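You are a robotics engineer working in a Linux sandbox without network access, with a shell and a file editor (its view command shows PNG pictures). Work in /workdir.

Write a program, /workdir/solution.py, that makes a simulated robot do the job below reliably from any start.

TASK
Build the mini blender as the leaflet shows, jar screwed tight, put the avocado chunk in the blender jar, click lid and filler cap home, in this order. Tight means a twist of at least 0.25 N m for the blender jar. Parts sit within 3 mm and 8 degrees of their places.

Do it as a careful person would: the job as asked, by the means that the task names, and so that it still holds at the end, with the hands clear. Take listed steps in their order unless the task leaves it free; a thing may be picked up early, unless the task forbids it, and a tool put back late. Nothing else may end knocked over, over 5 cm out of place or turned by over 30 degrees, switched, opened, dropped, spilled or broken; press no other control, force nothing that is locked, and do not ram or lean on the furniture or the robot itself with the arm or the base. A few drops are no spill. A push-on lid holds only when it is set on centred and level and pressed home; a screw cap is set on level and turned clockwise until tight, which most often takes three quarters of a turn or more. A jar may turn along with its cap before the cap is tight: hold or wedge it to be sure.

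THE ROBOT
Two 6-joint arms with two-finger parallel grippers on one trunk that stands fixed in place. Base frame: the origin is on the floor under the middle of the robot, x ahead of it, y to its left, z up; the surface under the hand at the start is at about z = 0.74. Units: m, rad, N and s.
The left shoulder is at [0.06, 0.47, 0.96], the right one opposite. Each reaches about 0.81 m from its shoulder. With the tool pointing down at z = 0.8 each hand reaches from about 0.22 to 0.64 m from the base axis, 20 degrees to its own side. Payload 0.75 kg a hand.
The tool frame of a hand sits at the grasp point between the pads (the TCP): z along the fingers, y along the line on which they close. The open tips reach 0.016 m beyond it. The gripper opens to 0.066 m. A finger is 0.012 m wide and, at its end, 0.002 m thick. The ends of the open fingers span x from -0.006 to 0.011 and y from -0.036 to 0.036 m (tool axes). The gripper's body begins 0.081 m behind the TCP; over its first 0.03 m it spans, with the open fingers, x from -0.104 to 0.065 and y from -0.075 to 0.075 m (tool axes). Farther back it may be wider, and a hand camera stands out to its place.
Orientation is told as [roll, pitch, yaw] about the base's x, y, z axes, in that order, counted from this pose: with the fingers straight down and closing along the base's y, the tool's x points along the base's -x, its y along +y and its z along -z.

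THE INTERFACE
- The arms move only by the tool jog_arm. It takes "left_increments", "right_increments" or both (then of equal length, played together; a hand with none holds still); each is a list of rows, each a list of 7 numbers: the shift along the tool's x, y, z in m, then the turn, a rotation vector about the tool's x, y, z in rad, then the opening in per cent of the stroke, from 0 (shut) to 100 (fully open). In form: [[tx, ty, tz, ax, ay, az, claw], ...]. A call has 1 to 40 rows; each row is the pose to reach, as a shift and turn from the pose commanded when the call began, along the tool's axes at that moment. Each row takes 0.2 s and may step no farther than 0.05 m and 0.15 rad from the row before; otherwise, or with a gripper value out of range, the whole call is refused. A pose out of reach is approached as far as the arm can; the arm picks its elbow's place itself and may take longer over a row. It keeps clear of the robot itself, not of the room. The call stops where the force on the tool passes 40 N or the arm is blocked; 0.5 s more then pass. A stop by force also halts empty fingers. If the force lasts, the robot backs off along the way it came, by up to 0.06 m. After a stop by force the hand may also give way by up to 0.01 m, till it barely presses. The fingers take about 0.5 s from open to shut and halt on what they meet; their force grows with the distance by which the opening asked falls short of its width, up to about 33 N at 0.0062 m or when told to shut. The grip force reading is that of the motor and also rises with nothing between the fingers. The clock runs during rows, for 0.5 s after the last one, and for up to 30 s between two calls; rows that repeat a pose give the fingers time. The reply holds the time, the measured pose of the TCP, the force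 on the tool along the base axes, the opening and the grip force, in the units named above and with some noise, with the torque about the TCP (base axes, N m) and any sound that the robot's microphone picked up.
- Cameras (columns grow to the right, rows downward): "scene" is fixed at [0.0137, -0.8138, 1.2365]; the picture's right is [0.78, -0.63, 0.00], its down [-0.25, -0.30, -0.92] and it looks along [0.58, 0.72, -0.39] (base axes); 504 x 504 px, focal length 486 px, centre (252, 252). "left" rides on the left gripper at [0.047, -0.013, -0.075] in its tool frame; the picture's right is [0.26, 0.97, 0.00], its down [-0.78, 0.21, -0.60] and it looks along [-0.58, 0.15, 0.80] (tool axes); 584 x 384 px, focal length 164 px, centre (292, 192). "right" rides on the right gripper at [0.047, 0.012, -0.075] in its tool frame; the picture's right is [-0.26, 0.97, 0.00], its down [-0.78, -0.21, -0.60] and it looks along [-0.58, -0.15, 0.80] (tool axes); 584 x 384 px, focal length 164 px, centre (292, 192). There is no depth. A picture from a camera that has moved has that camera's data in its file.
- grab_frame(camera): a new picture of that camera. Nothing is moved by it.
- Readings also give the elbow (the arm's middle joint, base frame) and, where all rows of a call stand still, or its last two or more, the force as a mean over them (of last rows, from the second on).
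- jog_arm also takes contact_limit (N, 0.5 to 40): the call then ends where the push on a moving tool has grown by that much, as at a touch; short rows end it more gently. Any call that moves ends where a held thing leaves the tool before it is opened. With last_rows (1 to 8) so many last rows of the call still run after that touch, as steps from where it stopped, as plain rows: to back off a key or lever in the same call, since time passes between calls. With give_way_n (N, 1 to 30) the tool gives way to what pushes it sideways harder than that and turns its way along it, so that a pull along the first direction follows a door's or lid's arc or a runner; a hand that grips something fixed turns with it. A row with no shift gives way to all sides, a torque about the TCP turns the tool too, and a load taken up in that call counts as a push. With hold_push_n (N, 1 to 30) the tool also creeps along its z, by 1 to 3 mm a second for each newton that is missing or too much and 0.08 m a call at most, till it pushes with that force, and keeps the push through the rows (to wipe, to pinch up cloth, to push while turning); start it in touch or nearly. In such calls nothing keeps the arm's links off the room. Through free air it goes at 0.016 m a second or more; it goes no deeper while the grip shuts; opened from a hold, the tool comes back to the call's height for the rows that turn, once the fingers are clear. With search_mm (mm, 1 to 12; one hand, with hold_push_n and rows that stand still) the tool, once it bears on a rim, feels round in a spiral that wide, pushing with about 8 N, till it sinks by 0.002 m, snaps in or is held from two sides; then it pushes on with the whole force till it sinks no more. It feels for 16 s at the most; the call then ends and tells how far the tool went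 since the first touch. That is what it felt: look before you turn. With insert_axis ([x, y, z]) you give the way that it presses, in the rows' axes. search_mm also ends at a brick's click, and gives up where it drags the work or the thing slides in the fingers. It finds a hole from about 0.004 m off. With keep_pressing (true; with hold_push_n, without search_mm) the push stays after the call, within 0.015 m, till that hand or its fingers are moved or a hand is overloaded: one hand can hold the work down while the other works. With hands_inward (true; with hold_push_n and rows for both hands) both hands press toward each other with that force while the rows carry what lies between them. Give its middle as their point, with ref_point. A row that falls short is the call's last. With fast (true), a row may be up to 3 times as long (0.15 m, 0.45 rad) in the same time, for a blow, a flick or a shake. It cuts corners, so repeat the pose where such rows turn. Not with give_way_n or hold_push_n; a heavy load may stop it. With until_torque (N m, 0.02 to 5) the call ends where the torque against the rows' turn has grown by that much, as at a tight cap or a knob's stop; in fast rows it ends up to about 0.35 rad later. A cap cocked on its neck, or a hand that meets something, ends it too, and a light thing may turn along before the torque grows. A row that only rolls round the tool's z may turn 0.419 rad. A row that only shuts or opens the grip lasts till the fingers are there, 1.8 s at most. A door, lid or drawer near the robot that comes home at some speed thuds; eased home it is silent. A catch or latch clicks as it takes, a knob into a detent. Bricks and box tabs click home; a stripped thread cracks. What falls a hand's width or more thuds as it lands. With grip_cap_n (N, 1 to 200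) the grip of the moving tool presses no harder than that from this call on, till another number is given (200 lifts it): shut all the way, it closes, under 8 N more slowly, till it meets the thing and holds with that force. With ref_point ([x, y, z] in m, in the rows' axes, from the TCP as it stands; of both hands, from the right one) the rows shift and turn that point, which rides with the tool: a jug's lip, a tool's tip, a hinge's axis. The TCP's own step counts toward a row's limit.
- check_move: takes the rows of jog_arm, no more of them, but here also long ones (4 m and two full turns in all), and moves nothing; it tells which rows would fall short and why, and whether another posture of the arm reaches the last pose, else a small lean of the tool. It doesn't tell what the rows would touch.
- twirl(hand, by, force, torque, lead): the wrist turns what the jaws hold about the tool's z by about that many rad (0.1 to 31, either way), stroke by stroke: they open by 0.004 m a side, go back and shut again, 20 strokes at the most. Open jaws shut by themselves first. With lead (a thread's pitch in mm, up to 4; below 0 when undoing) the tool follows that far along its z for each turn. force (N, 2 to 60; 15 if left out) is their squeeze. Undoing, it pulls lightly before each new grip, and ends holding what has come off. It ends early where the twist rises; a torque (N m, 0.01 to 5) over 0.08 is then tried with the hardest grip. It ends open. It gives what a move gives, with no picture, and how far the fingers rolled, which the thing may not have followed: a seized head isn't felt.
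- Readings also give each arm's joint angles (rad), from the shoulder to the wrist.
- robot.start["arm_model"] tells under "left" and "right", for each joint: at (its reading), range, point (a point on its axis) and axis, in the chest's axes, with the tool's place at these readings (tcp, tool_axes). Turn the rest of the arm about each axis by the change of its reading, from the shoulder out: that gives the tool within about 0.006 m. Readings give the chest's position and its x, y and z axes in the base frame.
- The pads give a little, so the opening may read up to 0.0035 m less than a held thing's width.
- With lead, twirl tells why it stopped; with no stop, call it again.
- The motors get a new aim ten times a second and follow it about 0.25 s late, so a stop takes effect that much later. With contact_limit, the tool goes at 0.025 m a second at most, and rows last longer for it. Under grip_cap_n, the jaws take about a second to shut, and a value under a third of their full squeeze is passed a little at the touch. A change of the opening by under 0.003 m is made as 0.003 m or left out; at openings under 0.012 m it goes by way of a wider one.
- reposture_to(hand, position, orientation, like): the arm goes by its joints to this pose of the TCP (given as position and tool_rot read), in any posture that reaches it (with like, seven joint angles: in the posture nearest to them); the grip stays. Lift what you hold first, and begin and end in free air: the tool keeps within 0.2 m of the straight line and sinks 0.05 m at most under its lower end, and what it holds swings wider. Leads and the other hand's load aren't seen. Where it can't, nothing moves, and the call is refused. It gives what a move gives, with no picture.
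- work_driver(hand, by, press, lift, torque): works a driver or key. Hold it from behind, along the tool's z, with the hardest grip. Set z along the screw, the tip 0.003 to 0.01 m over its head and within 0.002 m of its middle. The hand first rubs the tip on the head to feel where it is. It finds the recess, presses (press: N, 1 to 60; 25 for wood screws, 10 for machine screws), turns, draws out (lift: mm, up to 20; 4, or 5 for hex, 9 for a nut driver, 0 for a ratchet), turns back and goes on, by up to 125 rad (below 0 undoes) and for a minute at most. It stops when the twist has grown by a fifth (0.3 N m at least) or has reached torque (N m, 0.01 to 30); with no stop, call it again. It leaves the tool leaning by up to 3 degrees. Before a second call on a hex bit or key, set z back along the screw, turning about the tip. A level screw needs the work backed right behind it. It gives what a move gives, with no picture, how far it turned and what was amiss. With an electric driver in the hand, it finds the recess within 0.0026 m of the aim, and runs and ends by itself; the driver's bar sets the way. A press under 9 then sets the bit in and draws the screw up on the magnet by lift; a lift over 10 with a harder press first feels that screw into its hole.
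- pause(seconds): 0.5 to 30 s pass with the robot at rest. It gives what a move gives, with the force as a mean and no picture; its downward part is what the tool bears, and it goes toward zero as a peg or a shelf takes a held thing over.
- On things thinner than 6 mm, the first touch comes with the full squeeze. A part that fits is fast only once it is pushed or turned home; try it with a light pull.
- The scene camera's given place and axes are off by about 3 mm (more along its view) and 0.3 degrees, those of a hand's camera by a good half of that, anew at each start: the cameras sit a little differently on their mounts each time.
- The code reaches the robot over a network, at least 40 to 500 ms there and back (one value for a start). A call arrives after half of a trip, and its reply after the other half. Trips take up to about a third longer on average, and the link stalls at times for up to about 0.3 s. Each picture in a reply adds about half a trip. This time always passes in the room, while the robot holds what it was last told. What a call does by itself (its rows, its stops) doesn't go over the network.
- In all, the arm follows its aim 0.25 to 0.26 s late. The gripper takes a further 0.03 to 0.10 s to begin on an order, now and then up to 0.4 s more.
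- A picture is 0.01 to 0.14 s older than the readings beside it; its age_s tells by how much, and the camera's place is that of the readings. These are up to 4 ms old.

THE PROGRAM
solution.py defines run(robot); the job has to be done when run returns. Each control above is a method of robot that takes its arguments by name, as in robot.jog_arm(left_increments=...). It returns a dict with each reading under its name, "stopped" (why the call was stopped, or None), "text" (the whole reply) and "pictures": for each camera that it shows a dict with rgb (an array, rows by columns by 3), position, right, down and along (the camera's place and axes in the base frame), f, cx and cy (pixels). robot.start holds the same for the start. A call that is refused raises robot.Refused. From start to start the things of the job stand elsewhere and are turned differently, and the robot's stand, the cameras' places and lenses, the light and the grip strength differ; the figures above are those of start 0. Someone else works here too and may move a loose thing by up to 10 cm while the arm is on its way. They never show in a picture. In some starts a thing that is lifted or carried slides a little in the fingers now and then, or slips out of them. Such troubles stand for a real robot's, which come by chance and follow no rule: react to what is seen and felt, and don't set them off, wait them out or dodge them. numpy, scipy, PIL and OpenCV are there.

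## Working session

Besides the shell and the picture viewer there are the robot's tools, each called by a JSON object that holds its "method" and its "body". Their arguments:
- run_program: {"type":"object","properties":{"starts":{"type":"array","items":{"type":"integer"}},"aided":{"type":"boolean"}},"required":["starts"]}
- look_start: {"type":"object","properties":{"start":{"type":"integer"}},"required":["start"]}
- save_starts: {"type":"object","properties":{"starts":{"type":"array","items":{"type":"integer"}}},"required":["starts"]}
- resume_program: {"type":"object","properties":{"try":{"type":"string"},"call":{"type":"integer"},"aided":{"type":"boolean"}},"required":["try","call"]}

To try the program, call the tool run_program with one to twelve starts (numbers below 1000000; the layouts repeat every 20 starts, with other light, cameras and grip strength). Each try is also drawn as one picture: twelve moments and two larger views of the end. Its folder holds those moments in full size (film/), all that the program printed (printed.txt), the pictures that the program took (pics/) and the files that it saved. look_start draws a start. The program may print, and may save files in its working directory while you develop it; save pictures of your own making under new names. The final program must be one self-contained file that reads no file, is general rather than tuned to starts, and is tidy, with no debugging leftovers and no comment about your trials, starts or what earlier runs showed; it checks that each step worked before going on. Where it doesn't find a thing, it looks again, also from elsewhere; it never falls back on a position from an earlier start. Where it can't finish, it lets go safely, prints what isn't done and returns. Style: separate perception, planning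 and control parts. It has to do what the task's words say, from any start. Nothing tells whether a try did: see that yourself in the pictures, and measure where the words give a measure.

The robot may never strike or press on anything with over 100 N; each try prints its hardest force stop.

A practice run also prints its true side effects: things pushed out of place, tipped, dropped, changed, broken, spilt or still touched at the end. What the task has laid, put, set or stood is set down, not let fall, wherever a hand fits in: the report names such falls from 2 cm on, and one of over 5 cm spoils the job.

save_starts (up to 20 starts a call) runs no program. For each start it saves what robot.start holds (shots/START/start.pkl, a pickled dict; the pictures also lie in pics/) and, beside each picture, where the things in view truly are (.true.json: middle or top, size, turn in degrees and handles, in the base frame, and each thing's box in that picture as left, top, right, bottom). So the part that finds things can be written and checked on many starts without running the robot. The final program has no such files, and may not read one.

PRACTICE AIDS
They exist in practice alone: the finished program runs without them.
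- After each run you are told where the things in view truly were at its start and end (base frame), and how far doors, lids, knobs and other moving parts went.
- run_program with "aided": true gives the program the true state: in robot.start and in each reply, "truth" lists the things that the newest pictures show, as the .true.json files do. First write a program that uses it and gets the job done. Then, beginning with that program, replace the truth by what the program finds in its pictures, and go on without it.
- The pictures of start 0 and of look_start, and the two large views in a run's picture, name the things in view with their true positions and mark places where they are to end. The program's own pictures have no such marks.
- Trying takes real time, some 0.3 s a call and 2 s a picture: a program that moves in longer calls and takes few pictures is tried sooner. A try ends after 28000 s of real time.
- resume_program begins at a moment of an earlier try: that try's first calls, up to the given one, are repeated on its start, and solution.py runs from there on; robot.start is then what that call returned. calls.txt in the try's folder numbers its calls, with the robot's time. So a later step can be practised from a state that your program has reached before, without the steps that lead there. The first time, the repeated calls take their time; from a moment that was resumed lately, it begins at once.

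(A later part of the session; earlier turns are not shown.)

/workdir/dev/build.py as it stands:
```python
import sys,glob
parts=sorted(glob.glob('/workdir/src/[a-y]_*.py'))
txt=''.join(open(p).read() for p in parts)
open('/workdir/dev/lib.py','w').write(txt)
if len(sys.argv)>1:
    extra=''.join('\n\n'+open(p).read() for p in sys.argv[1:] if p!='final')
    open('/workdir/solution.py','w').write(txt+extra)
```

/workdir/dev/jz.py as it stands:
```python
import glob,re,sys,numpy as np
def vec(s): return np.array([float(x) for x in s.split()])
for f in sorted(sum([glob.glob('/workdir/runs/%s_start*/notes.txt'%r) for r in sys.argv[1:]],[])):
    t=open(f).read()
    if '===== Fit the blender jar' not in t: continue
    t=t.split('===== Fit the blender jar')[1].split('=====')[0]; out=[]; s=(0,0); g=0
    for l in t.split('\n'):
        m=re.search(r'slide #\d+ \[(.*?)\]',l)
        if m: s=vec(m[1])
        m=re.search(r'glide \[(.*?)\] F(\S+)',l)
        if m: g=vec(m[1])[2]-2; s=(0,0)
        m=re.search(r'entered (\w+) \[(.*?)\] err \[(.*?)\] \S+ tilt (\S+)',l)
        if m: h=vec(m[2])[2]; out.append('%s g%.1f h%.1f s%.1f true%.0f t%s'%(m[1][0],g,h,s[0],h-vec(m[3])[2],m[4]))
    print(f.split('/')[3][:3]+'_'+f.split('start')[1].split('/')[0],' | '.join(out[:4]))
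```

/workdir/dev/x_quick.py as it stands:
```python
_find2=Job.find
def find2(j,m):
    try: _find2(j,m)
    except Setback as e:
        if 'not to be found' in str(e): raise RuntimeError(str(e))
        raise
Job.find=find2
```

```bash
cd /workdir; python3 dev/fits.py 053; python3 dev/jz.py 053; grep -h "MOVED" runs/053_*/notes.txt | cut -c1-130 | head -20; grep -h twists runs/053_*/notes.txt; for d in runs/053_*; do echo -n "$(grep -c 'entered False' $d/notes.txt) "; done
```

```text
053_start90 cou/0:h25 kno/15:h25 bea/0:h25 lid/27:h20 cap/30:h10 | cou 0.819 0 
053_start91 cou/3:h15 kno/0:h25 bea/3:h15 lid/6:h10 cap/9:h20 | cou 0.819 0 
053_start92 cou/6:h20 kno/21:h20 bea/6:h25 lid/3:h20 cap/3:h20 | cou 0.819 0 
053_start93 cou/0:h25 kno/3:h15 bea/0:h30 lid/15:h20 cap/18:h15 | cou 0.819 0 
053_start94 cou/0:h25 kno/0:h25 bea/0:h25 lid/21:h10 cap/21:h10 | cou 0.819 0 
053_start95 cou/0:h20 kno/0:h20 bea/3:h25 lid/6:h20 cap/6:h10 | cou 0.819 0 
053_start96 cou/0:h25 kno/0:h15 bea/0:h20 lid/21:h15 cap/21:h15 | cou 0.819 0 
053_start97 cou/6:h20 kno/0:h20 bea/9:h20 lid/0:h25 cap/3:h15 | cou 0.819 0 
053_start98 cou/0:h20 kno/0:h15 bea/0:h20 lid/30:h15 cap/30:h15 | cou 0.819 0 
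053_start99 cou/3:h30 kno/0:h15 bea/3:h15 lid/9:h15 cap/9:h25 | cou 0.819 0 
053_90 T g0.7 h0.9 s2.5 true1 t1/2
053_91 T g0.7 h0.7 s0.0 true-1 t0/0
053_92 T g0.9 h1.2 s0.0 true0 t2/0
053_93 T g0.9 h0.8 s0.0 true0 t0/0
053_94 T g1.8 h1.5 s0.0 true-0 t2/1
053_95 T g0.1 h0.4 s0.0 true-1 t1/1
053_96 T g1.5 h1.4 s0.0 true1 t1/2
053_97 T g0.6 h0.4 s0.0 true-1 t1/0
053_98 T g-0.7 h-0.7 s0.0 true-1 t0/1
053_99 T g1.6 h1.7 s0.0 true1 t1/0
[507] MOVED avocado chunk [0.359, 0.092, 0.924] -> [0.35, 0.086, 0.873] yaw 141.0 141.0 tilt 46
[499] MOVED avocado chunk [0.371, -0.013, 0.929] -> [0.372, -0.006, 0.874] yaw 76.0 73.0 tilt 28
[531] MOVED avocado chunk [0.372, -0.006, 0.874] -> [0.363, -0.005, 0.872] yaw 73.0 55.0 tilt 32
[613] MOVED avocado chunk [0.357, -0.036, 0.928] -> [0.345, -0.035, 0.871] yaw 55.0 75.0 tilt 128
[499] MOVED avocado chunk [0.372, 0.035, 0.925] -> [0.374, 0.041, 0.874] yaw -118.0 -145.0 tilt 44
[511] MOVED avocado chunk [0.369, 0.058, 0.927] -> [0.374, 0.064, 0.875] yaw -121.0 -118.0 tilt 44
[514] MOVED avocado chunk [0.362, -0.018, 0.924] -> [0.362, -0.017, 0.876] yaw -122.0 -122.0 tilt 0
[497] MOVED avocado chunk [0.37, 0.057, 0.92] -> [0.37, 0.057, 0.874] yaw 82.0 82.0 tilt 18
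[513] MOVED avocado chunk [0.369, -0.042, 0.924] -> [0.368, -0.035, 0.874] yaw 76.0 73.0 tilt 29
[124] MOVED speed knob [0.54, 0.45, 0.748] -> [0.488, 0.508, 0.748] yaw 80.0 79.0 tilt 0
[512] MOVED avocado chunk [0.416, 0.067, 0.928] -> [0.417, 0.072, 0.874] yaw -116.0 -114.0 tilt 33
[600] MOVED avocado chunk [0.369, -0.01, 0.928] -> [0.375, -0.001, 0.875] yaw -116.0 -111.0 tilt 44
[471] twists 38 [0.09, 0.24, 0.21, 0.35, 0.37, 0.34, 0.49, 0.7] max early 0.24
[461] twists 35 [0.05, 0.06, 0.01, 0.06, 0.15, 0.13, 0.31, 0.52] max early 0.09
[527] twists 39 [0.22, 0.3, 0.19, 0.24, 0.22, 0.2, 0.43, 0.67] max early 0.3
[467] twists 36 [0.04, 0.03, 0.04, 0.24, 0.34, 0.24, 0.48, 0.53] max early 0.04
[479] twists 36 [0.02, 0.01, 0.04, 0.12, 0.32, 0.3, 0.45, 0.63] max early 0.05
[475] twists 33 [0.01, 0.01, 0.0, -0.01, 0.0, 0.06, 0.12, 0.51] max early 0.05
[466] twists 34 [0.01, 0.04, 0.03, 0.03, 0.04, 0.25, 0.34, 0.51] max early 0.06
[477] twists 38 [0.07, 0.16, 0.3, 0.19, 0.3, 0.25, 0.49, 0.63] max early 0.16
[479] twists 34 [0.04, 0.06, 0.05, 0.03, 0.06, 0.27, 0.39, 0.5] max early 0.09
[564] twists 35 [0.06, 0.05, 0.09, 0.08, 0.1, 0.32, 0.48, 0.63] max early 0.08
0 0 0 0 0 0 0 0 0 0 
```

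```bash
cd /workdir; cat dev/x_drop.py; python3 dev/build.py dev/x_log.py dev/x_quick.py dev/x_drop.py
```

```text
DROP_P=0.4
def _drops(j):
    rng=np.random.default_rng(int(np.asarray(j.robot.start['pictures']['scene']['rgb']).sum())%100003+1)
    plan={m:int(rng.integers(5,50)) for m in NAMES.values() if rng.random()<DROP_P}; rows={}
    raw=j.robot._r
    class Rb:
        Refused=raw.Refused; start=raw.start
        def __getattr__(s,k): return getattr(raw,k)
        def jog_arm(s,**kw):
            h=j.hold
            if h and h.arm.load and h.part.model in plan:
                m=h.part.model; key=h.arm.side+'_increments'; inc=kw.get(key,[]); k=plan[m]-rows.get(m,0); rows[m]=rows.get(m,0)+len(inc)
                if k<len(inc):
                    del plan[m]; k=max(k,0); claw=float(np.clip(100*(h.part.release if m is RING else h.part.load[1]+6*MM)/STROKE,0,100))
                    tail=(inc[k:k+3]+[inc[-1]]*3)[:3] if len(inc)-k<3 else inc[k:k+3]
                    kw[key]=inc[:k]+[r[:6]+[claw] for r in tail]; rep=raw.jog_arm(**kw); rep['stopped']='INJECTED'
                    p=np.array(rep[h.arm.side+'_position']); print('DROP',m.name,'row',rows[m]-len(inc)+k,'z %.0f'%(1000*(p[2]-TABLE_Z)),'from base %.0f'%(1000*np.linalg.norm(p[:2]-j.bench.loose[BASE][:2,3])))
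                    h.arm.load=(0,0); return rep
            return raw.jog_arm(**kw)
    j.robot._r=Rb()
HOOKS.append(_drops)
_find0=Job.find; _miss=[0]
def _find1(j,m):
    if _miss[0]>=2: raise Setback('given up')
    try: _find0(j,m)
    except Setback: _miss[0]+=1; raise
Job.find=_find1
```

{"method": "run_program", "body": {"starts": [80,81,82,83,84,85,86,87], "aided": true}}

```text
start 80: the program ran to its end; ended at 954 s after 411 calls; force stops 0; side effects: none; picture: runs/054_start80/film.png
truly, at the start (base frame, m): jar collar middle [0.45, 0.147, 0.762], turned -30.0 degrees; spindle plate middle [0.545, 0.252, 0.758], turned -70.0 degrees; sealing ring middle [0.537, 0.145, 0.748], turned -90.0 degrees; drive coupling middle [0.37, 0.137, 0.751], turned -90.0 degrees; speed knob middle [0.456, 0.352, 0.748], turned -93.0 degrees; blunt beater middle [0.516, 0.349, 0.748], turned -112.0 degrees; blender jar middle [0.491, -0.254, 0.799], turned -91.0 degrees; avocado chunk middle [0.357, -0.167, 0.757], turned 114.0 degrees; blender jar top [0.491, -0.269, 0.759], turned 89.0 degrees; jar lid middle [0.396, -0.273, 0.755], turned -91.0 degrees; filler cap middle [0.316, -0.282, 0.754], turned -91.0 degrees; blue drying tray middle [0.455, 0.197, 0.747], turned -90.0 degrees; mini blender base middle [0.495, -0.028, 0.782], turned -90.0 degrees; pink drying tray middle [0.416, -0.224, 0.746], turned -91.0 degrees; yellow t-shirt middle [0.671, 0.233, 0.772], its own corners (two of the hem, then the upper outer ends) [[0.751, 0.237, 0.741], [0.679, 0.229, 0.741], [0.623, 0.331, 0.741], [0.727, 0.156, 0.741]], the middle of its top edge [0.588, 0.256, 0.746], 21% lying open
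truly, at the end (base frame, m): jar collar middle [0.368, -0.011, 0.829], turned -91.0 degrees; spindle plate middle [0.367, -0.012, 0.84], turned -101.0 degrees; sealing ring middle [0.368, -0.013, 0.842], turned -120.0 degrees; speed knob middle [0.289, -0.011, 0.774], turned -92.0 degrees; blunt beater middle [0.516, 0.349, 0.748], turned -112.0 degrees; blender jar middle [0.491, -0.254, 0.799], turned -91.0 degrees; avocado chunk middle [0.357, -0.167, 0.757], turned 114.0 degrees; blender jar top [0.491, -0.269, 0.759], turned 89.0 degrees; jar lid middle [0.396, -0.273, 0.755], turned -91.0 degrees; filler cap middle [0.316, -0.282, 0.754], turned -91.0 degrees; yellow t-shirt middle [0.671, 0.233, 0.772], its own corners (two of the hem, then the upper outer ends) [[0.751, 0.237, 0.741], [0.679, 0.229, 0.741], [0.623, 0.331, 0.741], [0.727, 0.156, 0.741]], the middle of its top edge [0.588, 0.256, 0.746], 21% lying open; blue drying tray middle [0.456, 0.197, 0.747], turned -90.0 degrees; leaflet middle [0.874, 0.212, 0.873], turned -90.0 degrees; pink drying tray middle [0.416, -0.224, 0.746], turned -91.0 degrees; mini blender base middle [0.347, -0.011, 0.782], turned -90.0 degrees
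[240] DROP spindle plate row 42 z 136 from base 4
[267] DROP sealing ring row 34 z 131 from base 3
[278] Fit the sealing ring: it is not seen on its seat.
^^^^^^^^^^^^
  File "solution.py", line 2154, in fetch
    arm, hand, *rest = self.approach(part.model, lambda: self.planned(part, plan))
                       ~~~~~~~~~~~~~^^^^^^^^^^^^^^^^^^^^^^^^^^^^^^^^^^^^^^^^^^^^^^
  File "solution.py", line 2037, in approach
    self.locate(model)
    ~~~~~~~~~~~^^^^^^^
  File "solution.py", line 2031, in locate
    self.find(model)
    ~~~~~~~~~^^^^^^^
  File "solution.py", line 2568, in _find1
    try: _find0(j,m)
         ~~~~~~^^^^^
  File "solution.py", line 2539, in find2
    if 'not to be found' in str(e): raise RuntimeError(str(e))
                                    ^^^^^^^^^^^^^^^^^^^^^^^^^^
RuntimeError: the sealing ring is not to be found

start 81: the program ran to its end; ended at 1277 s after 418 calls; force stops 0; side effects: none; picture: runs/054_start81/film.png
truly, at the start (base frame, m): jar collar middle [0.4, 0.197, 0.762], turned -30.0 degrees; spindle plate middle [0.495, 0.302, 0.758], turned -70.0 degrees; sealing ring middle [0.487, 0.195, 0.748], turned -90.0 degrees; drive coupling middle [0.32, 0.187, 0.751], turned -90.0 degrees; speed knob middle [0.459, 0.397, 0.748], turned -89.0 degrees; blunt beater middle [0.305, 0.282, 0.752], turned 125.0 degrees; blender jar middle [0.471, -0.231, 0.799], turned -92.0 degrees; avocado chunk middle [0.34, -0.139, 0.757], turned 113.0 degrees; blender jar top [0.47, -0.246, 0.759], turned 88.0 degrees; jar lid middle [0.375, -0.247, 0.755], turned -92.0 degrees; filler cap middle [0.295, -0.254, 0.754], turned -92.0 degrees; pink drying tray middle [0.397, -0.198, 0.746], turned -92.0 degrees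; mini blender base middle [0.445, 0.022, 0.782], turned -90.0 degrees; blue drying tray middle [0.405, 0.247, 0.747], turned -90.0 degrees
truly, at the end (base frame, m): jar collar middle [0.4, 0.197, 0.762], turned -30.0 degrees; spindle plate middle [0.495, 0.302, 0.758], turned -70.0 degrees; sealing ring middle [0.487, 0.195, 0.748], turned -90.0 degrees; drive coupling middle [0.324, 0.2, 0.758], turned -99.0 degrees; speed knob middle [0.459, 0.397, 0.748], turned -89.0 degrees; blunt beater middle [0.305, 0.282, 0.752], turned 125.0 degrees; blender jar middle [0.471, -0.231, 0.799], turned -92.0 degrees; avocado chunk middle [0.34, -0.139, 0.757], turned 113.0 degrees; blender jar top [0.47, -0.246, 0.759], turned 88.0 degrees; jar lid middle [0.375, -0.247, 0.755], turned -92.0 degrees; filler cap middle [0.295, -0.254, 0.754], turned -92.0 degrees; blue drying tray middle [0.405, 0.247, 0.747], turned -90.0 degrees; hair towel middle [0.602, -0.461, 0.761], its own corners [[0.678, -0.385, 0.743], [0.61, -0.442, 0.743], [0.464, -0.407, 0.778], [0.566, -0.584, 0.746]], 28% lying open; brush cushion middle [0.484, -0.697, 0.746], turned -5.0 degrees; pink drying tray middle [0.397, -0.198, 0.746], turned -92.0 degrees
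[85] DROP drive coupling row 24 z 119 from base 38
[86] Fit the drive coupling: it slipped out of the fingers.
[207] Fit the drive coupling: the drive coupling is not where it seems to be.
[276] Fit the drive coupling: the drive coupling is not where it seems to be.
[345] Fit the drive coupling: the drive coupling is not where it seems to be.
[414] Fit the drive coupling: the drive coupling is not where it seems to be.
[418] Not done: Fit the drive coupling; Fit the speed knob; Fit the jar collar; Fit the spindle plate; Fit the sealing ring; Fit the beater; Fit the blender jar; Screw the jar tight; Put the avocado chunk in; Fit the jar lid; Fit the filler cap.

start 82: the program ran to its end; ended at 1344 s after 706 calls; force stops 0; side effects: none; picture: runs/054_start82/film.png
truly, at the start (base frame, m): jar collar middle [0.4, 0.097, 0.762], turned -30.0 degrees; spindle plate middle [0.495, 0.202, 0.758], turned -70.0 degrees; sealing ring middle [0.487, 0.095, 0.748], turned -90.0 degrees; drive coupling middle [0.32, 0.087, 0.751], turned -90.0 degrees; speed knob middle [0.357, 0.296, 0.748], turned 0.0 degrees; blunt beater middle [0.378, 0.223, 0.753], turned -179.0 degrees; blender jar middle [0.457, -0.323, 0.799], turned -96.0 degrees; avocado chunk middle [0.332, -0.224, 0.757], turned 109.0 degrees; blender jar top [0.455, -0.338, 0.759], turned 84.0 degrees; jar lid middle [0.36, -0.334, 0.755], turned -96.0 degrees; filler cap middle [0.28, -0.336, 0.754], turned -96.0 degrees; pink drying tray middle [0.385, -0.286, 0.746], turned -96.0 degrees; mini blender base middle [0.445, -0.078, 0.782], turned -90.0 degrees; blue drying tray middle [0.405, 0.147, 0.747], turned -90.0 degrees
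truly, at the end (base frame, m): jar collar middle [0.361, -0.04, 0.829], turned -94.0 degrees; spindle plate middle [0.36, -0.04, 0.84], turned -50.0 degrees; sealing ring middle [0.361, -0.04, 0.835], turned -113.0 degrees; speed knob middle [0.282, -0.035, 0.774], turned -93.0 degrees; blunt beater middle [0.36, -0.04, 0.853], turned 158.0 degrees; blender jar middle [0.376, -0.04, 0.893], turned -178.0 degrees; avocado chunk middle [0.374, -0.037, 0.871], turned 98.0 degrees; blender jar top [0.361, -0.04, 0.853], turned 2.0 degrees; jar lid middle [0.361, -0.04, 0.953], turned -70.0 degrees; filler cap middle [0.361, -0.04, 0.968], turned -67.0 degrees; pink drying tray middle [0.385, -0.286, 0.746], turned -96.0 degrees; hair towel middle [0.602, -0.561, 0.761], its own corners [[0.678, -0.485, 0.743], [0.61, -0.542, 0.743], [0.463, -0.507, 0.778], [0.566, -0.684, 0.746]], 28% lying open
[226] DROP spindle plate row 24 z 145 from base 120
[227] Fit the spindle plate: it slipped out of the fingers.
[408] DROP blender jar row 17 z 159 from base 151
[409] Fit the blender jar: it slipped out of the fingers.
[706] The job is done.

start 83: the program ran to its end; ended at 2076 s after 796 calls; force stops 0; side effects: none; picture: runs/054_start83/film.png
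truly, at the start (base frame, m): jar collar middle [0.45, 0.297, 0.762], turned -30.0 degrees; spindle plate middle [0.545, 0.402, 0.758], turned -70.0 degrees; sealing ring middle [0.537, 0.295, 0.748], turned -90.0 degrees; drive coupling middle [0.37, 0.287, 0.751], turned -90.0 degrees; speed knob middle [0.466, 0.494, 0.748], turned -156.0 degrees; blunt beater middle [0.406, 0.424, 0.753], turned 103.0 degrees; blender jar middle [0.5, -0.137, 0.799], turned -90.0 degrees; avocado chunk middle [0.365, -0.051, 0.757], turned 115.0 degrees; blender jar top [0.5, -0.152, 0.759], turned 90.0 degrees; jar lid middle [0.405, -0.157, 0.755], turned -90.0 degrees; filler cap middle [0.324, -0.167, 0.754], turned -90.0 degrees; pink drying tray middle [0.425, -0.107, 0.746], turned -90.0 degrees; blue drying tray middle [0.455, 0.347, 0.747], turned -90.0 degrees; mini blender base middle [0.495, 0.122, 0.782], turned -90.0 degrees; yellow t-shirt middle [0.671, 0.383, 0.771], its own corners (two of the hem, then the upper outer ends) [[0.751, 0.387, 0.741], [0.679, 0.379, 0.741], [0.623, 0.481, 0.741], [0.727, 0.306, 0.741]], the middle of its top edge [0.588, 0.406, 0.746], 21% lying open
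truly, at the end (base frame, m): jar collar middle [0.366, 0.087, 0.829], turned -87.0 degrees; spindle plate middle [0.366, 0.086, 0.84], turned -120.0 degrees; sealing ring middle [0.367, 0.086, 0.835], turned -120.0 degrees; speed knob middle [0.287, 0.083, 0.774], turned -90.0 degrees; blunt beater middle [0.366, 0.086, 0.853], turned 61.0 degrees; blender jar middle [0.498, 0.287, 0.77], turned 51.0 degrees; avocado chunk middle [0.365, -0.051, 0.757], turned 115.0 degrees; jar lid middle [0.405, -0.157, 0.755], turned -90.0 degrees; filler cap middle [0.325, -0.167, 0.754], turned -90.0 degrees; pink drying tray middle [0.425, -0.107, 0.746], turned -90.0 degrees; hair towel middle [0.652, -0.361, 0.761], its own corners [[0.728, -0.285, 0.743], [0.66, -0.342, 0.743], [0.513, -0.307, 0.778], [0.616, -0.484, 0.746]], 28% lying open; mini blender base middle [0.345, 0.086, 0.782], turned -87.0 degrees; blue drying tray middle [0.455, 0.347, 0.747], turned -90.0 degrees; brush cushion middle [0.533, -0.597, 0.746], turned -5.0 degrees
[281] DROP sealing ring row 10 z 77 from base 228
[282] Fit the sealing ring: it slipped out of the fingers.
[410] DROP blender jar row 19 z 194 from base 156
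[411] Fit the blender jar: it slipped out of the fingers.
ine 2269, in fit
    self.preview(part, plan)
    ~~~~~~~~~~~~^^^^^^^^^^^^
  File "solution.py", line 2257, in preview
    arm, hand, spin = self.planned(part, plan)
                      ~~~~~~~~~~~~^^^^^^^^^^^^
  File "solution.py", line 2145, in planned
    self.locate(part.model)
    ~~~~~~~~~~~^^^^^^^^^^^^
  File "solution.py", line 2031, in locate
    self.find(model)
    ~~~~~~~~~^^^^^^^
  File "solution.py", line 2568, in _find1
    try: _find0(j,m)
         ~~~~~~^^^^^
  File "solution.py", line 2539, in find2
    if 'not to be found' in str(e): raise RuntimeError(str(e))
                                    ^^^^^^^^^^^^^^^^^^^^^^^^^^
RuntimeError: the blender jar is not to be found

start 84: the program ran to its end; ended at 1643 s after 835 calls; force stops 0; side effects: none; picture: runs/054_start84/film.png
truly, at the start (base frame, m): jar collar middle [0.4, 0.147, 0.762], turned -30.0 degrees; spindle plate middle [0.495, 0.252, 0.758], turned -70.0 degrees; sealing ring middle [0.487, 0.145, 0.748], turned -90.0 degrees; drive coupling middle [0.32, 0.137, 0.751], turned -90.0 degrees; speed knob middle [0.406, 0.264, 0.753], turned -17.0 degrees; blunt beater middle [0.322, 0.199, 0.752], turned -174.0 degrees; blender jar middle [0.448, -0.262, 0.799], turned -92.0 degrees; avocado chunk middle [0.317, -0.17, 0.757], turned 113.0 degrees; blender jar top [0.447, -0.277, 0.759], turned 88.0 degrees; jar lid middle [0.352, -0.278, 0.755], turned -92.0 degrees; filler cap middle [0.272, -0.285, 0.754], turned -92.0 degrees; mini blender base middle [0.445, -0.028, 0.782], turned -90.0 degrees; blue drying tray middle [0.405, 0.197, 0.747], turned -90.0 degrees; pink drying tray middle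 [0.374, -0.229, 0.746], turned -92.0 degrees; yellow t-shirt middle [0.621, 0.233, 0.771], its own corners (two of the hem, then the upper outer ends) [[0.701, 0.237, 0.741], [0.629, 0.229, 0.741], [0.573, 0.331, 0.741], [0.677, 0.156, 0.741]], the middle of its top edge [0.538, 0.256, 0.746], 21% lying open
truly, at the end (base frame, m): jar collar middle [0.36, -0.016, 0.829], turned -91.0 degrees; spindle plate middle [0.36, -0.016, 0.84], turned -44.0 degrees; sealing ring middle [0.361, -0.017, 0.835], turned -103.0 degrees; speed knob middle [0.281, -0.015, 0.774], turned -95.0 degrees; blunt beater middle [0.36, -0.016, 0.853], turned 179.0 degrees; blender jar middle [0.374, -0.011, 0.893], turned -160.0 degrees; avocado chunk middle [0.36, -0.016, 0.874], turned 63.0 degrees; blender jar top [0.36, -0.016, 0.853], turned 20.0 degrees; jar lid middle [0.426, -0.136, 0.755], turned 63.0 degrees; filler cap middle [0.274, -0.282, 0.754], turned -93.0 degrees; pink drying tray middle [0.377, -0.226, 0.746], turned -92.0 degrees; hair towel middle [0.602, -0.511, 0.761], its own corners [[0.678, -0.435, 0.743], [0.61, -0.492, 0.743], [0.464, -0.457, 0.778], [0.566, -0.634, 0.746]], 28% lying open; blue drying tray middle [0.404, 0.198, 0.747], turned -90.0 degrees
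[84] DROP drive coupling row 7 z 74 from base 152
[85] Fit the drive coupling: it slipped out of the fingers.
[175] DROP speed knob row 13 z 79 from base 174
[176] Fit the speed knob: it slipped out of the fingers.
[305] Fit the spindle plate: it slipped out of the fingers.
[343] DROP spindle plate row 44 z 146 from base 62
[344] Fit the spindle plate: it slipped out of the fingers.
[682] DROP jar lid row 26 z 251 from base 130
[683] Fit the jar lid: it slipped out of the fingers.
[722] Fit the jar lid: the fingers did not take it cleanly.
[756] Fit the jar lid: something is in the fingers' way.
[794] Fit the jar lid: something is in the fingers' way.
[831] Fit the jar lid: something is in the fingers' way.
[835] Not done: Fit the jar lid; Fit the filler cap.

start 85: the program ran to its end; ended at 1004 s after 343 calls; force stops 4, the hardest at 50 N; side effects: none; picture: runs/054_start85/film.png
truly, at the start (base frame, m): jar collar middle [0.4, 0.247, 0.762], turned -30.0 degrees; spindle plate middle [0.495, 0.352, 0.758], turned -70.0 degrees; sealing ring middle [0.487, 0.245, 0.748], turned -90.0 degrees; drive coupling middle [0.32, 0.237, 0.751], turned -90.0 degrees; speed knob middle [0.342, 0.376, 0.752], turned 171.0 degrees; blunt beater middle [0.471, 0.443, 0.748], turned 91.0 degrees; blender jar middle [0.475, -0.165, 0.799], turned -92.0 degrees; avocado chunk middle [0.344, -0.074, 0.757], turned 113.0 degrees; blender jar top [0.474, -0.18, 0.759], turned 88.0 degrees; jar lid middle [0.379, -0.181, 0.755], turned -92.0 degrees; filler cap middle [0.299, -0.188, 0.754], turned -92.0 degrees; pink drying tray middle [0.401, -0.132, 0.746], turned -92.0 degrees; mini blender base middle [0.445, 0.072, 0.782], turned -90.0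 degrees; blue drying tray middle [0.405, 0.297, 0.747], turned -90.0 degrees; yellow t-shirt middle [0.621, 0.333, 0.771], its own corners (two of the hem, then the upper outer ends) [[0.701, 0.337, 0.741], [0.629, 0.329, 0.741], [0.573, 0.431, 0.741], [0.677, 0.256, 0.741]], the middle of its top edge [0.538, 0.356, 0.746], 21% lying open
truly, at the end (base frame, m): jar collar middle [0.4, 0.247, 0.762], turned -30.0 degrees; spindle plate middle [0.495, 0.352, 0.758], turned -70.0 degrees; sealing ring middle [0.487, 0.245, 0.748], turned -90.0 degrees; drive coupling middle [0.366, 0.056, 0.819], turned 124.0 degrees; speed knob middle [0.342, 0.376, 0.752], turned 171.0 degrees; blunt beater middle [0.471, 0.443, 0.748], turned 91.0 degrees; blender jar middle [0.475, -0.165, 0.799], turned -92.0 degrees; avocado chunk middle [0.344, -0.074, 0.757], turned 113.0 degrees; blender jar top [0.474, -0.18, 0.759], turned 88.0 degrees; jar lid middle [0.379, -0.181, 0.755], turned -92.0 degrees; filler cap middle [0.299, -0.188, 0.754], turned -92.0 degrees; yellow t-shirt middle [0.621, 0.333, 0.771], its own corners (two of the hem, then the upper outer ends) [[0.701, 0.337, 0.741], [0.629, 0.329, 0.741], [0.573, 0.431, 0.741], [0.677, 0.256, 0.741]], the middle of its top edge [0.538, 0.356, 0.746], 21% lying open; blue drying tray middle [0.405, 0.297, 0.747], turned -90.0 degrees; leaflet middle [0.824, 0.312, 0.873], turned -90.0 degrees; mini blender base middle [0.345, 0.056, 0.782], turned -91.0 degrees; brush cushion middle [0.483, -0.647, 0.746], turned -5.0 degrees
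[85] DROP drive coupling row 19 z 115 from base 114
[86] Fit the drive coupling: it slipped out of the fingers.
[168] Fit the drive coupling: it does not click home.
^^^^^^^^^^
  File "solution.py", line 2154, in fetch
    arm, hand, *rest = self.approach(part.model, lambda: self.planned(part, plan))
                       ~~~~~~~~~~~~~^^^^^^^^^^^^^^^^^^^^^^^^^^^^^^^^^^^^^^^^^^^^^^
  File "solution.py", line 2037, in approach
    self.locate(model)
    ~~~~~~~~~~~^^^^^^^
  File "solution.py", line 2031, in locate
    self.find(model)
    ~~~~~~~~~^^^^^^^
  File "solution.py", line 2568, in _find1
    try: _find0(j,m)
         ~~~~~~^^^^^
  File "solution.py", line 2539, in find2
    if 'not to be found' in str(e): raise RuntimeError(str(e))
                                    ^^^^^^^^^^^^^^^^^^^^^^^^^^
RuntimeError: the drive coupling is not to be found

start 86: the program ran to its end; ended at 1514 s after 875 calls; force stops 0; side effects: none; picture: runs/054_start86/film.png
truly, at the start (base frame, m): jar collar middle [0.4, 0.297, 0.762], turned -30.0 degrees; spindle plate middle [0.495, 0.402, 0.758], turned -70.0 degrees; sealing ring middle [0.487, 0.295, 0.748], turned -90.0 degrees; drive coupling middle [0.32, 0.287, 0.751], turned -90.0 degrees; speed knob middle [0.298, 0.377, 0.752], turned -98.0 degrees; blunt beater middle [0.281, 0.502, 0.748], turned -153.0 degrees; blender jar middle [0.455, -0.109, 0.799], turned -93.0 degrees; avocado chunk middle [0.325, -0.016, 0.757], turned 112.0 degrees; blender jar top [0.454, -0.124, 0.759], turned 87.0 degrees; jar lid middle [0.359, -0.124, 0.755], turned -93.0 degrees; filler cap middle [0.279, -0.13, 0.754], turned -93.0 degrees; pink drying tray middle [0.382, -0.076, 0.746], turned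 -93.0 degrees; mini blender base middle [0.445, 0.122, 0.782], turned -90.0 degrees; blue drying tray middle [0.405, 0.347, 0.747], turned -90.0 degrees
truly, at the end (base frame, m): jar collar middle [0.36, 0.112, 0.829], turned -90.0 degrees; speed knob middle [0.281, 0.111, 0.774], turned -90.0 degrees; blender jar middle [0.374, 0.114, 0.893], turned -172.0 degrees; jar lid middle [0.36, 0.112, 0.953], turned -77.0 degrees; filler cap middle [0.36, 0.112, 0.968], turned 149.0 degrees; blue drying tray middle [0.404, 0.348, 0.747], turned -90.0 degrees; brush cushion middle [0.484, -0.597, 0.746], turned -5.0 degrees; yellow t-shirt middle [0.621, 0.383, 0.772], its own corners (two of the hem, then the upper outer ends) [[0.701, 0.387, 0.741], [0.629, 0.379, 0.741], [0.573, 0.481, 0.741], [0.677, 0.306, 0.741]], the middle of its top edge [0.537, 0.406, 0.746], 21% lying open; hair towel middle [0.602, -0.361, 0.761], its own corners [[0.678, -0.285, 0.743], [0.61, -0.342, 0.743], [0.463, -0.307, 0.778], [0.566, -0.484, 0.746]], 28% lying open
[143] DROP speed knob row 43 z 61 from base 80
[184] DROP jar collar row 28 z 139 from base 4
[194] Fit the jar collar: it is not seen on its seat.
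[358] DROP sealing ring row 12 z 71 from base 120
[359] Fit the sealing ring: it slipped out of the fingers.
[441] DROP beater row 10 z 85 from base 391
[442] Fit the beater: it slipped out of the fingers.
[737] DROP filler cap row 15 z 82 from base 163
[738] Fit the filler cap: it slipped out of the fingers.
[875] The job is done.

start 87: the program ran to its end; ended at 1008 s after 479 calls; force stops 0; side effects: none; picture: runs/054_start87/film.png
truly, at the start (base frame, m): jar collar middle [0.4, 0.097, 0.762], turned -30.0 degrees; spindle plate middle [0.495, 0.202, 0.758], turned -70.0 degrees; sealing ring middle [0.487, 0.095, 0.748], turned -90.0 degrees; drive coupling middle [0.32, 0.087, 0.751], turned -90.0 degrees; speed knob middle [0.334, 0.243, 0.752], turned -11.0 degrees; blunt beater middle [0.27, 0.292, 0.748], turned 162.0 degrees; blender jar middle [0.482, -0.32, 0.799], turned -82.0 degrees; avocado chunk middle [0.336, -0.254, 0.757], turned 123.0 degrees; blender jar top [0.484, -0.335, 0.759], turned 98.0 degrees; jar lid middle [0.391, -0.354, 0.755], turned -82.0 degrees; filler cap middle [0.313, -0.375, 0.754], turned -82.0 degrees; mini blender base middle [0.445, -0.078, 0.782], turned -90.0 degrees; blue drying tray middle [0.405, 0.147, 0.747], turned -90.0 degrees; pink drying tray middle [0.403, -0.301, 0.746], turned -82.0 degrees; yellow t-shirt middle [0.621, 0.183, 0.771], its own corners (two of the hem, then the upper outer ends) [[0.701, 0.187, 0.741], [0.629, 0.179, 0.741], [0.573, 0.281, 0.741], [0.677, 0.106, 0.741]], the middle of its top edge [0.538, 0.206, 0.746], 21% lying open
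truly, at the end (base frame, m): jar collar middle [0.368, -0.041, 0.829], turned -96.0 degrees; spindle plate middle [0.368, -0.042, 0.84], turned -93.0 degrees; sealing ring middle [0.369, -0.041, 0.835], turned -110.0 degrees; speed knob middle [0.289, -0.034, 0.774], turned -96.0 degrees; blunt beater middle [0.376, -0.028, 0.85], turned -160.0 degrees; blender jar middle [0.482, -0.32, 0.799], turned -82.0 degrees; avocado chunk middle [0.336, -0.254, 0.757], turned 123.0 degrees; blender jar top [0.484, -0.335, 0.759], turned 98.0 degrees; jar lid middle [0.391, -0.354, 0.755], turned -82.0 degrees; filler cap middle [0.313, -0.375, 0.754], turned -82.0 degrees; pink drying tray middle [0.403, -0.301, 0.746], turned -82.0 degrees; hair towel middle [0.602, -0.561, 0.761], its own corners [[0.678, -0.485, 0.743], [0.61, -0.542, 0.743], [0.463, -0.507, 0.778], [0.566, -0.684, 0.746]], 28% lying open
[90] DROP drive coupling row 37 z 112 from base 3
[205] DROP jar collar row 31 z 129 from base 5
[307] DROP beater row 36 z 161 from base 4
[325] Fit the beater: it does not click home.
[385] Fit the beater: the arm was stopped on its way.
[414] Fit the beater: no arm can take it.
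[473] Fit the beater: the arm was stopped on its way.
[475] Fit the beater: given up.
[479] Not done: Fit the beater; Fit the blender jar; Screw the jar tight; Put the avocado chunk in; Fit the jar lid; Fit the filler cap.
```

```bash
cd /workdir && ls && ls src dev backup && wc -l src/*.py
```

```text
backup
dev
pics
runs
shots
solution.py
src
start0
backup:
final_a.py
src_0245
src_028
src_0450
src_0942
src_2309
src_ctx9

dev:
build.py
c.py
cal010.pkl
cal010b.pkl
calls.py
ed.py
explib.py
f1.py
f10.py
f11.py
f12.py
f13.py
f14.py
f15.py
f16.py
f17.py
f18.py
f19.py
f2.py
f20.py
f21.py
f22.py
f23.py
f24.py
f3.py
f4.py
f5.py
f6.py
f7.py
f8.py
f9.py
fitkp.py
fits.py
fuzz.py
gfit.py
globfit.py
ikfit.py
j.py
js.py
jz.py
kin.py
lib.py
lib_old.py
logs.py
mont.py
n.sh
pc2.py
plan_check.py
pv.py
r.py
sv.py
trayfit.py
unused.py
viz.py
w1.py
x1.py
x2.py
x3.py
x4.py
x5.py
x6.py
x7.py
x8.py
x9.py
x_aid.py
x_common.py
x_drop.py
x_log.py
x_mech.py
x_quick.py
x_short.py
zoom.py

src:
a_geometry.py
b_control.py
c_vision.py
d_models.py
e_scene.py
f_plan.py
g_job.py
   201 src/a_geometry.py
   242 src/b_control.py
   516 src/c_vision.py
   129 src/d_models.py
   295 src/e_scene.py
   449 src/f_plan.py
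   596 src/g_job.py
  2428 total
```

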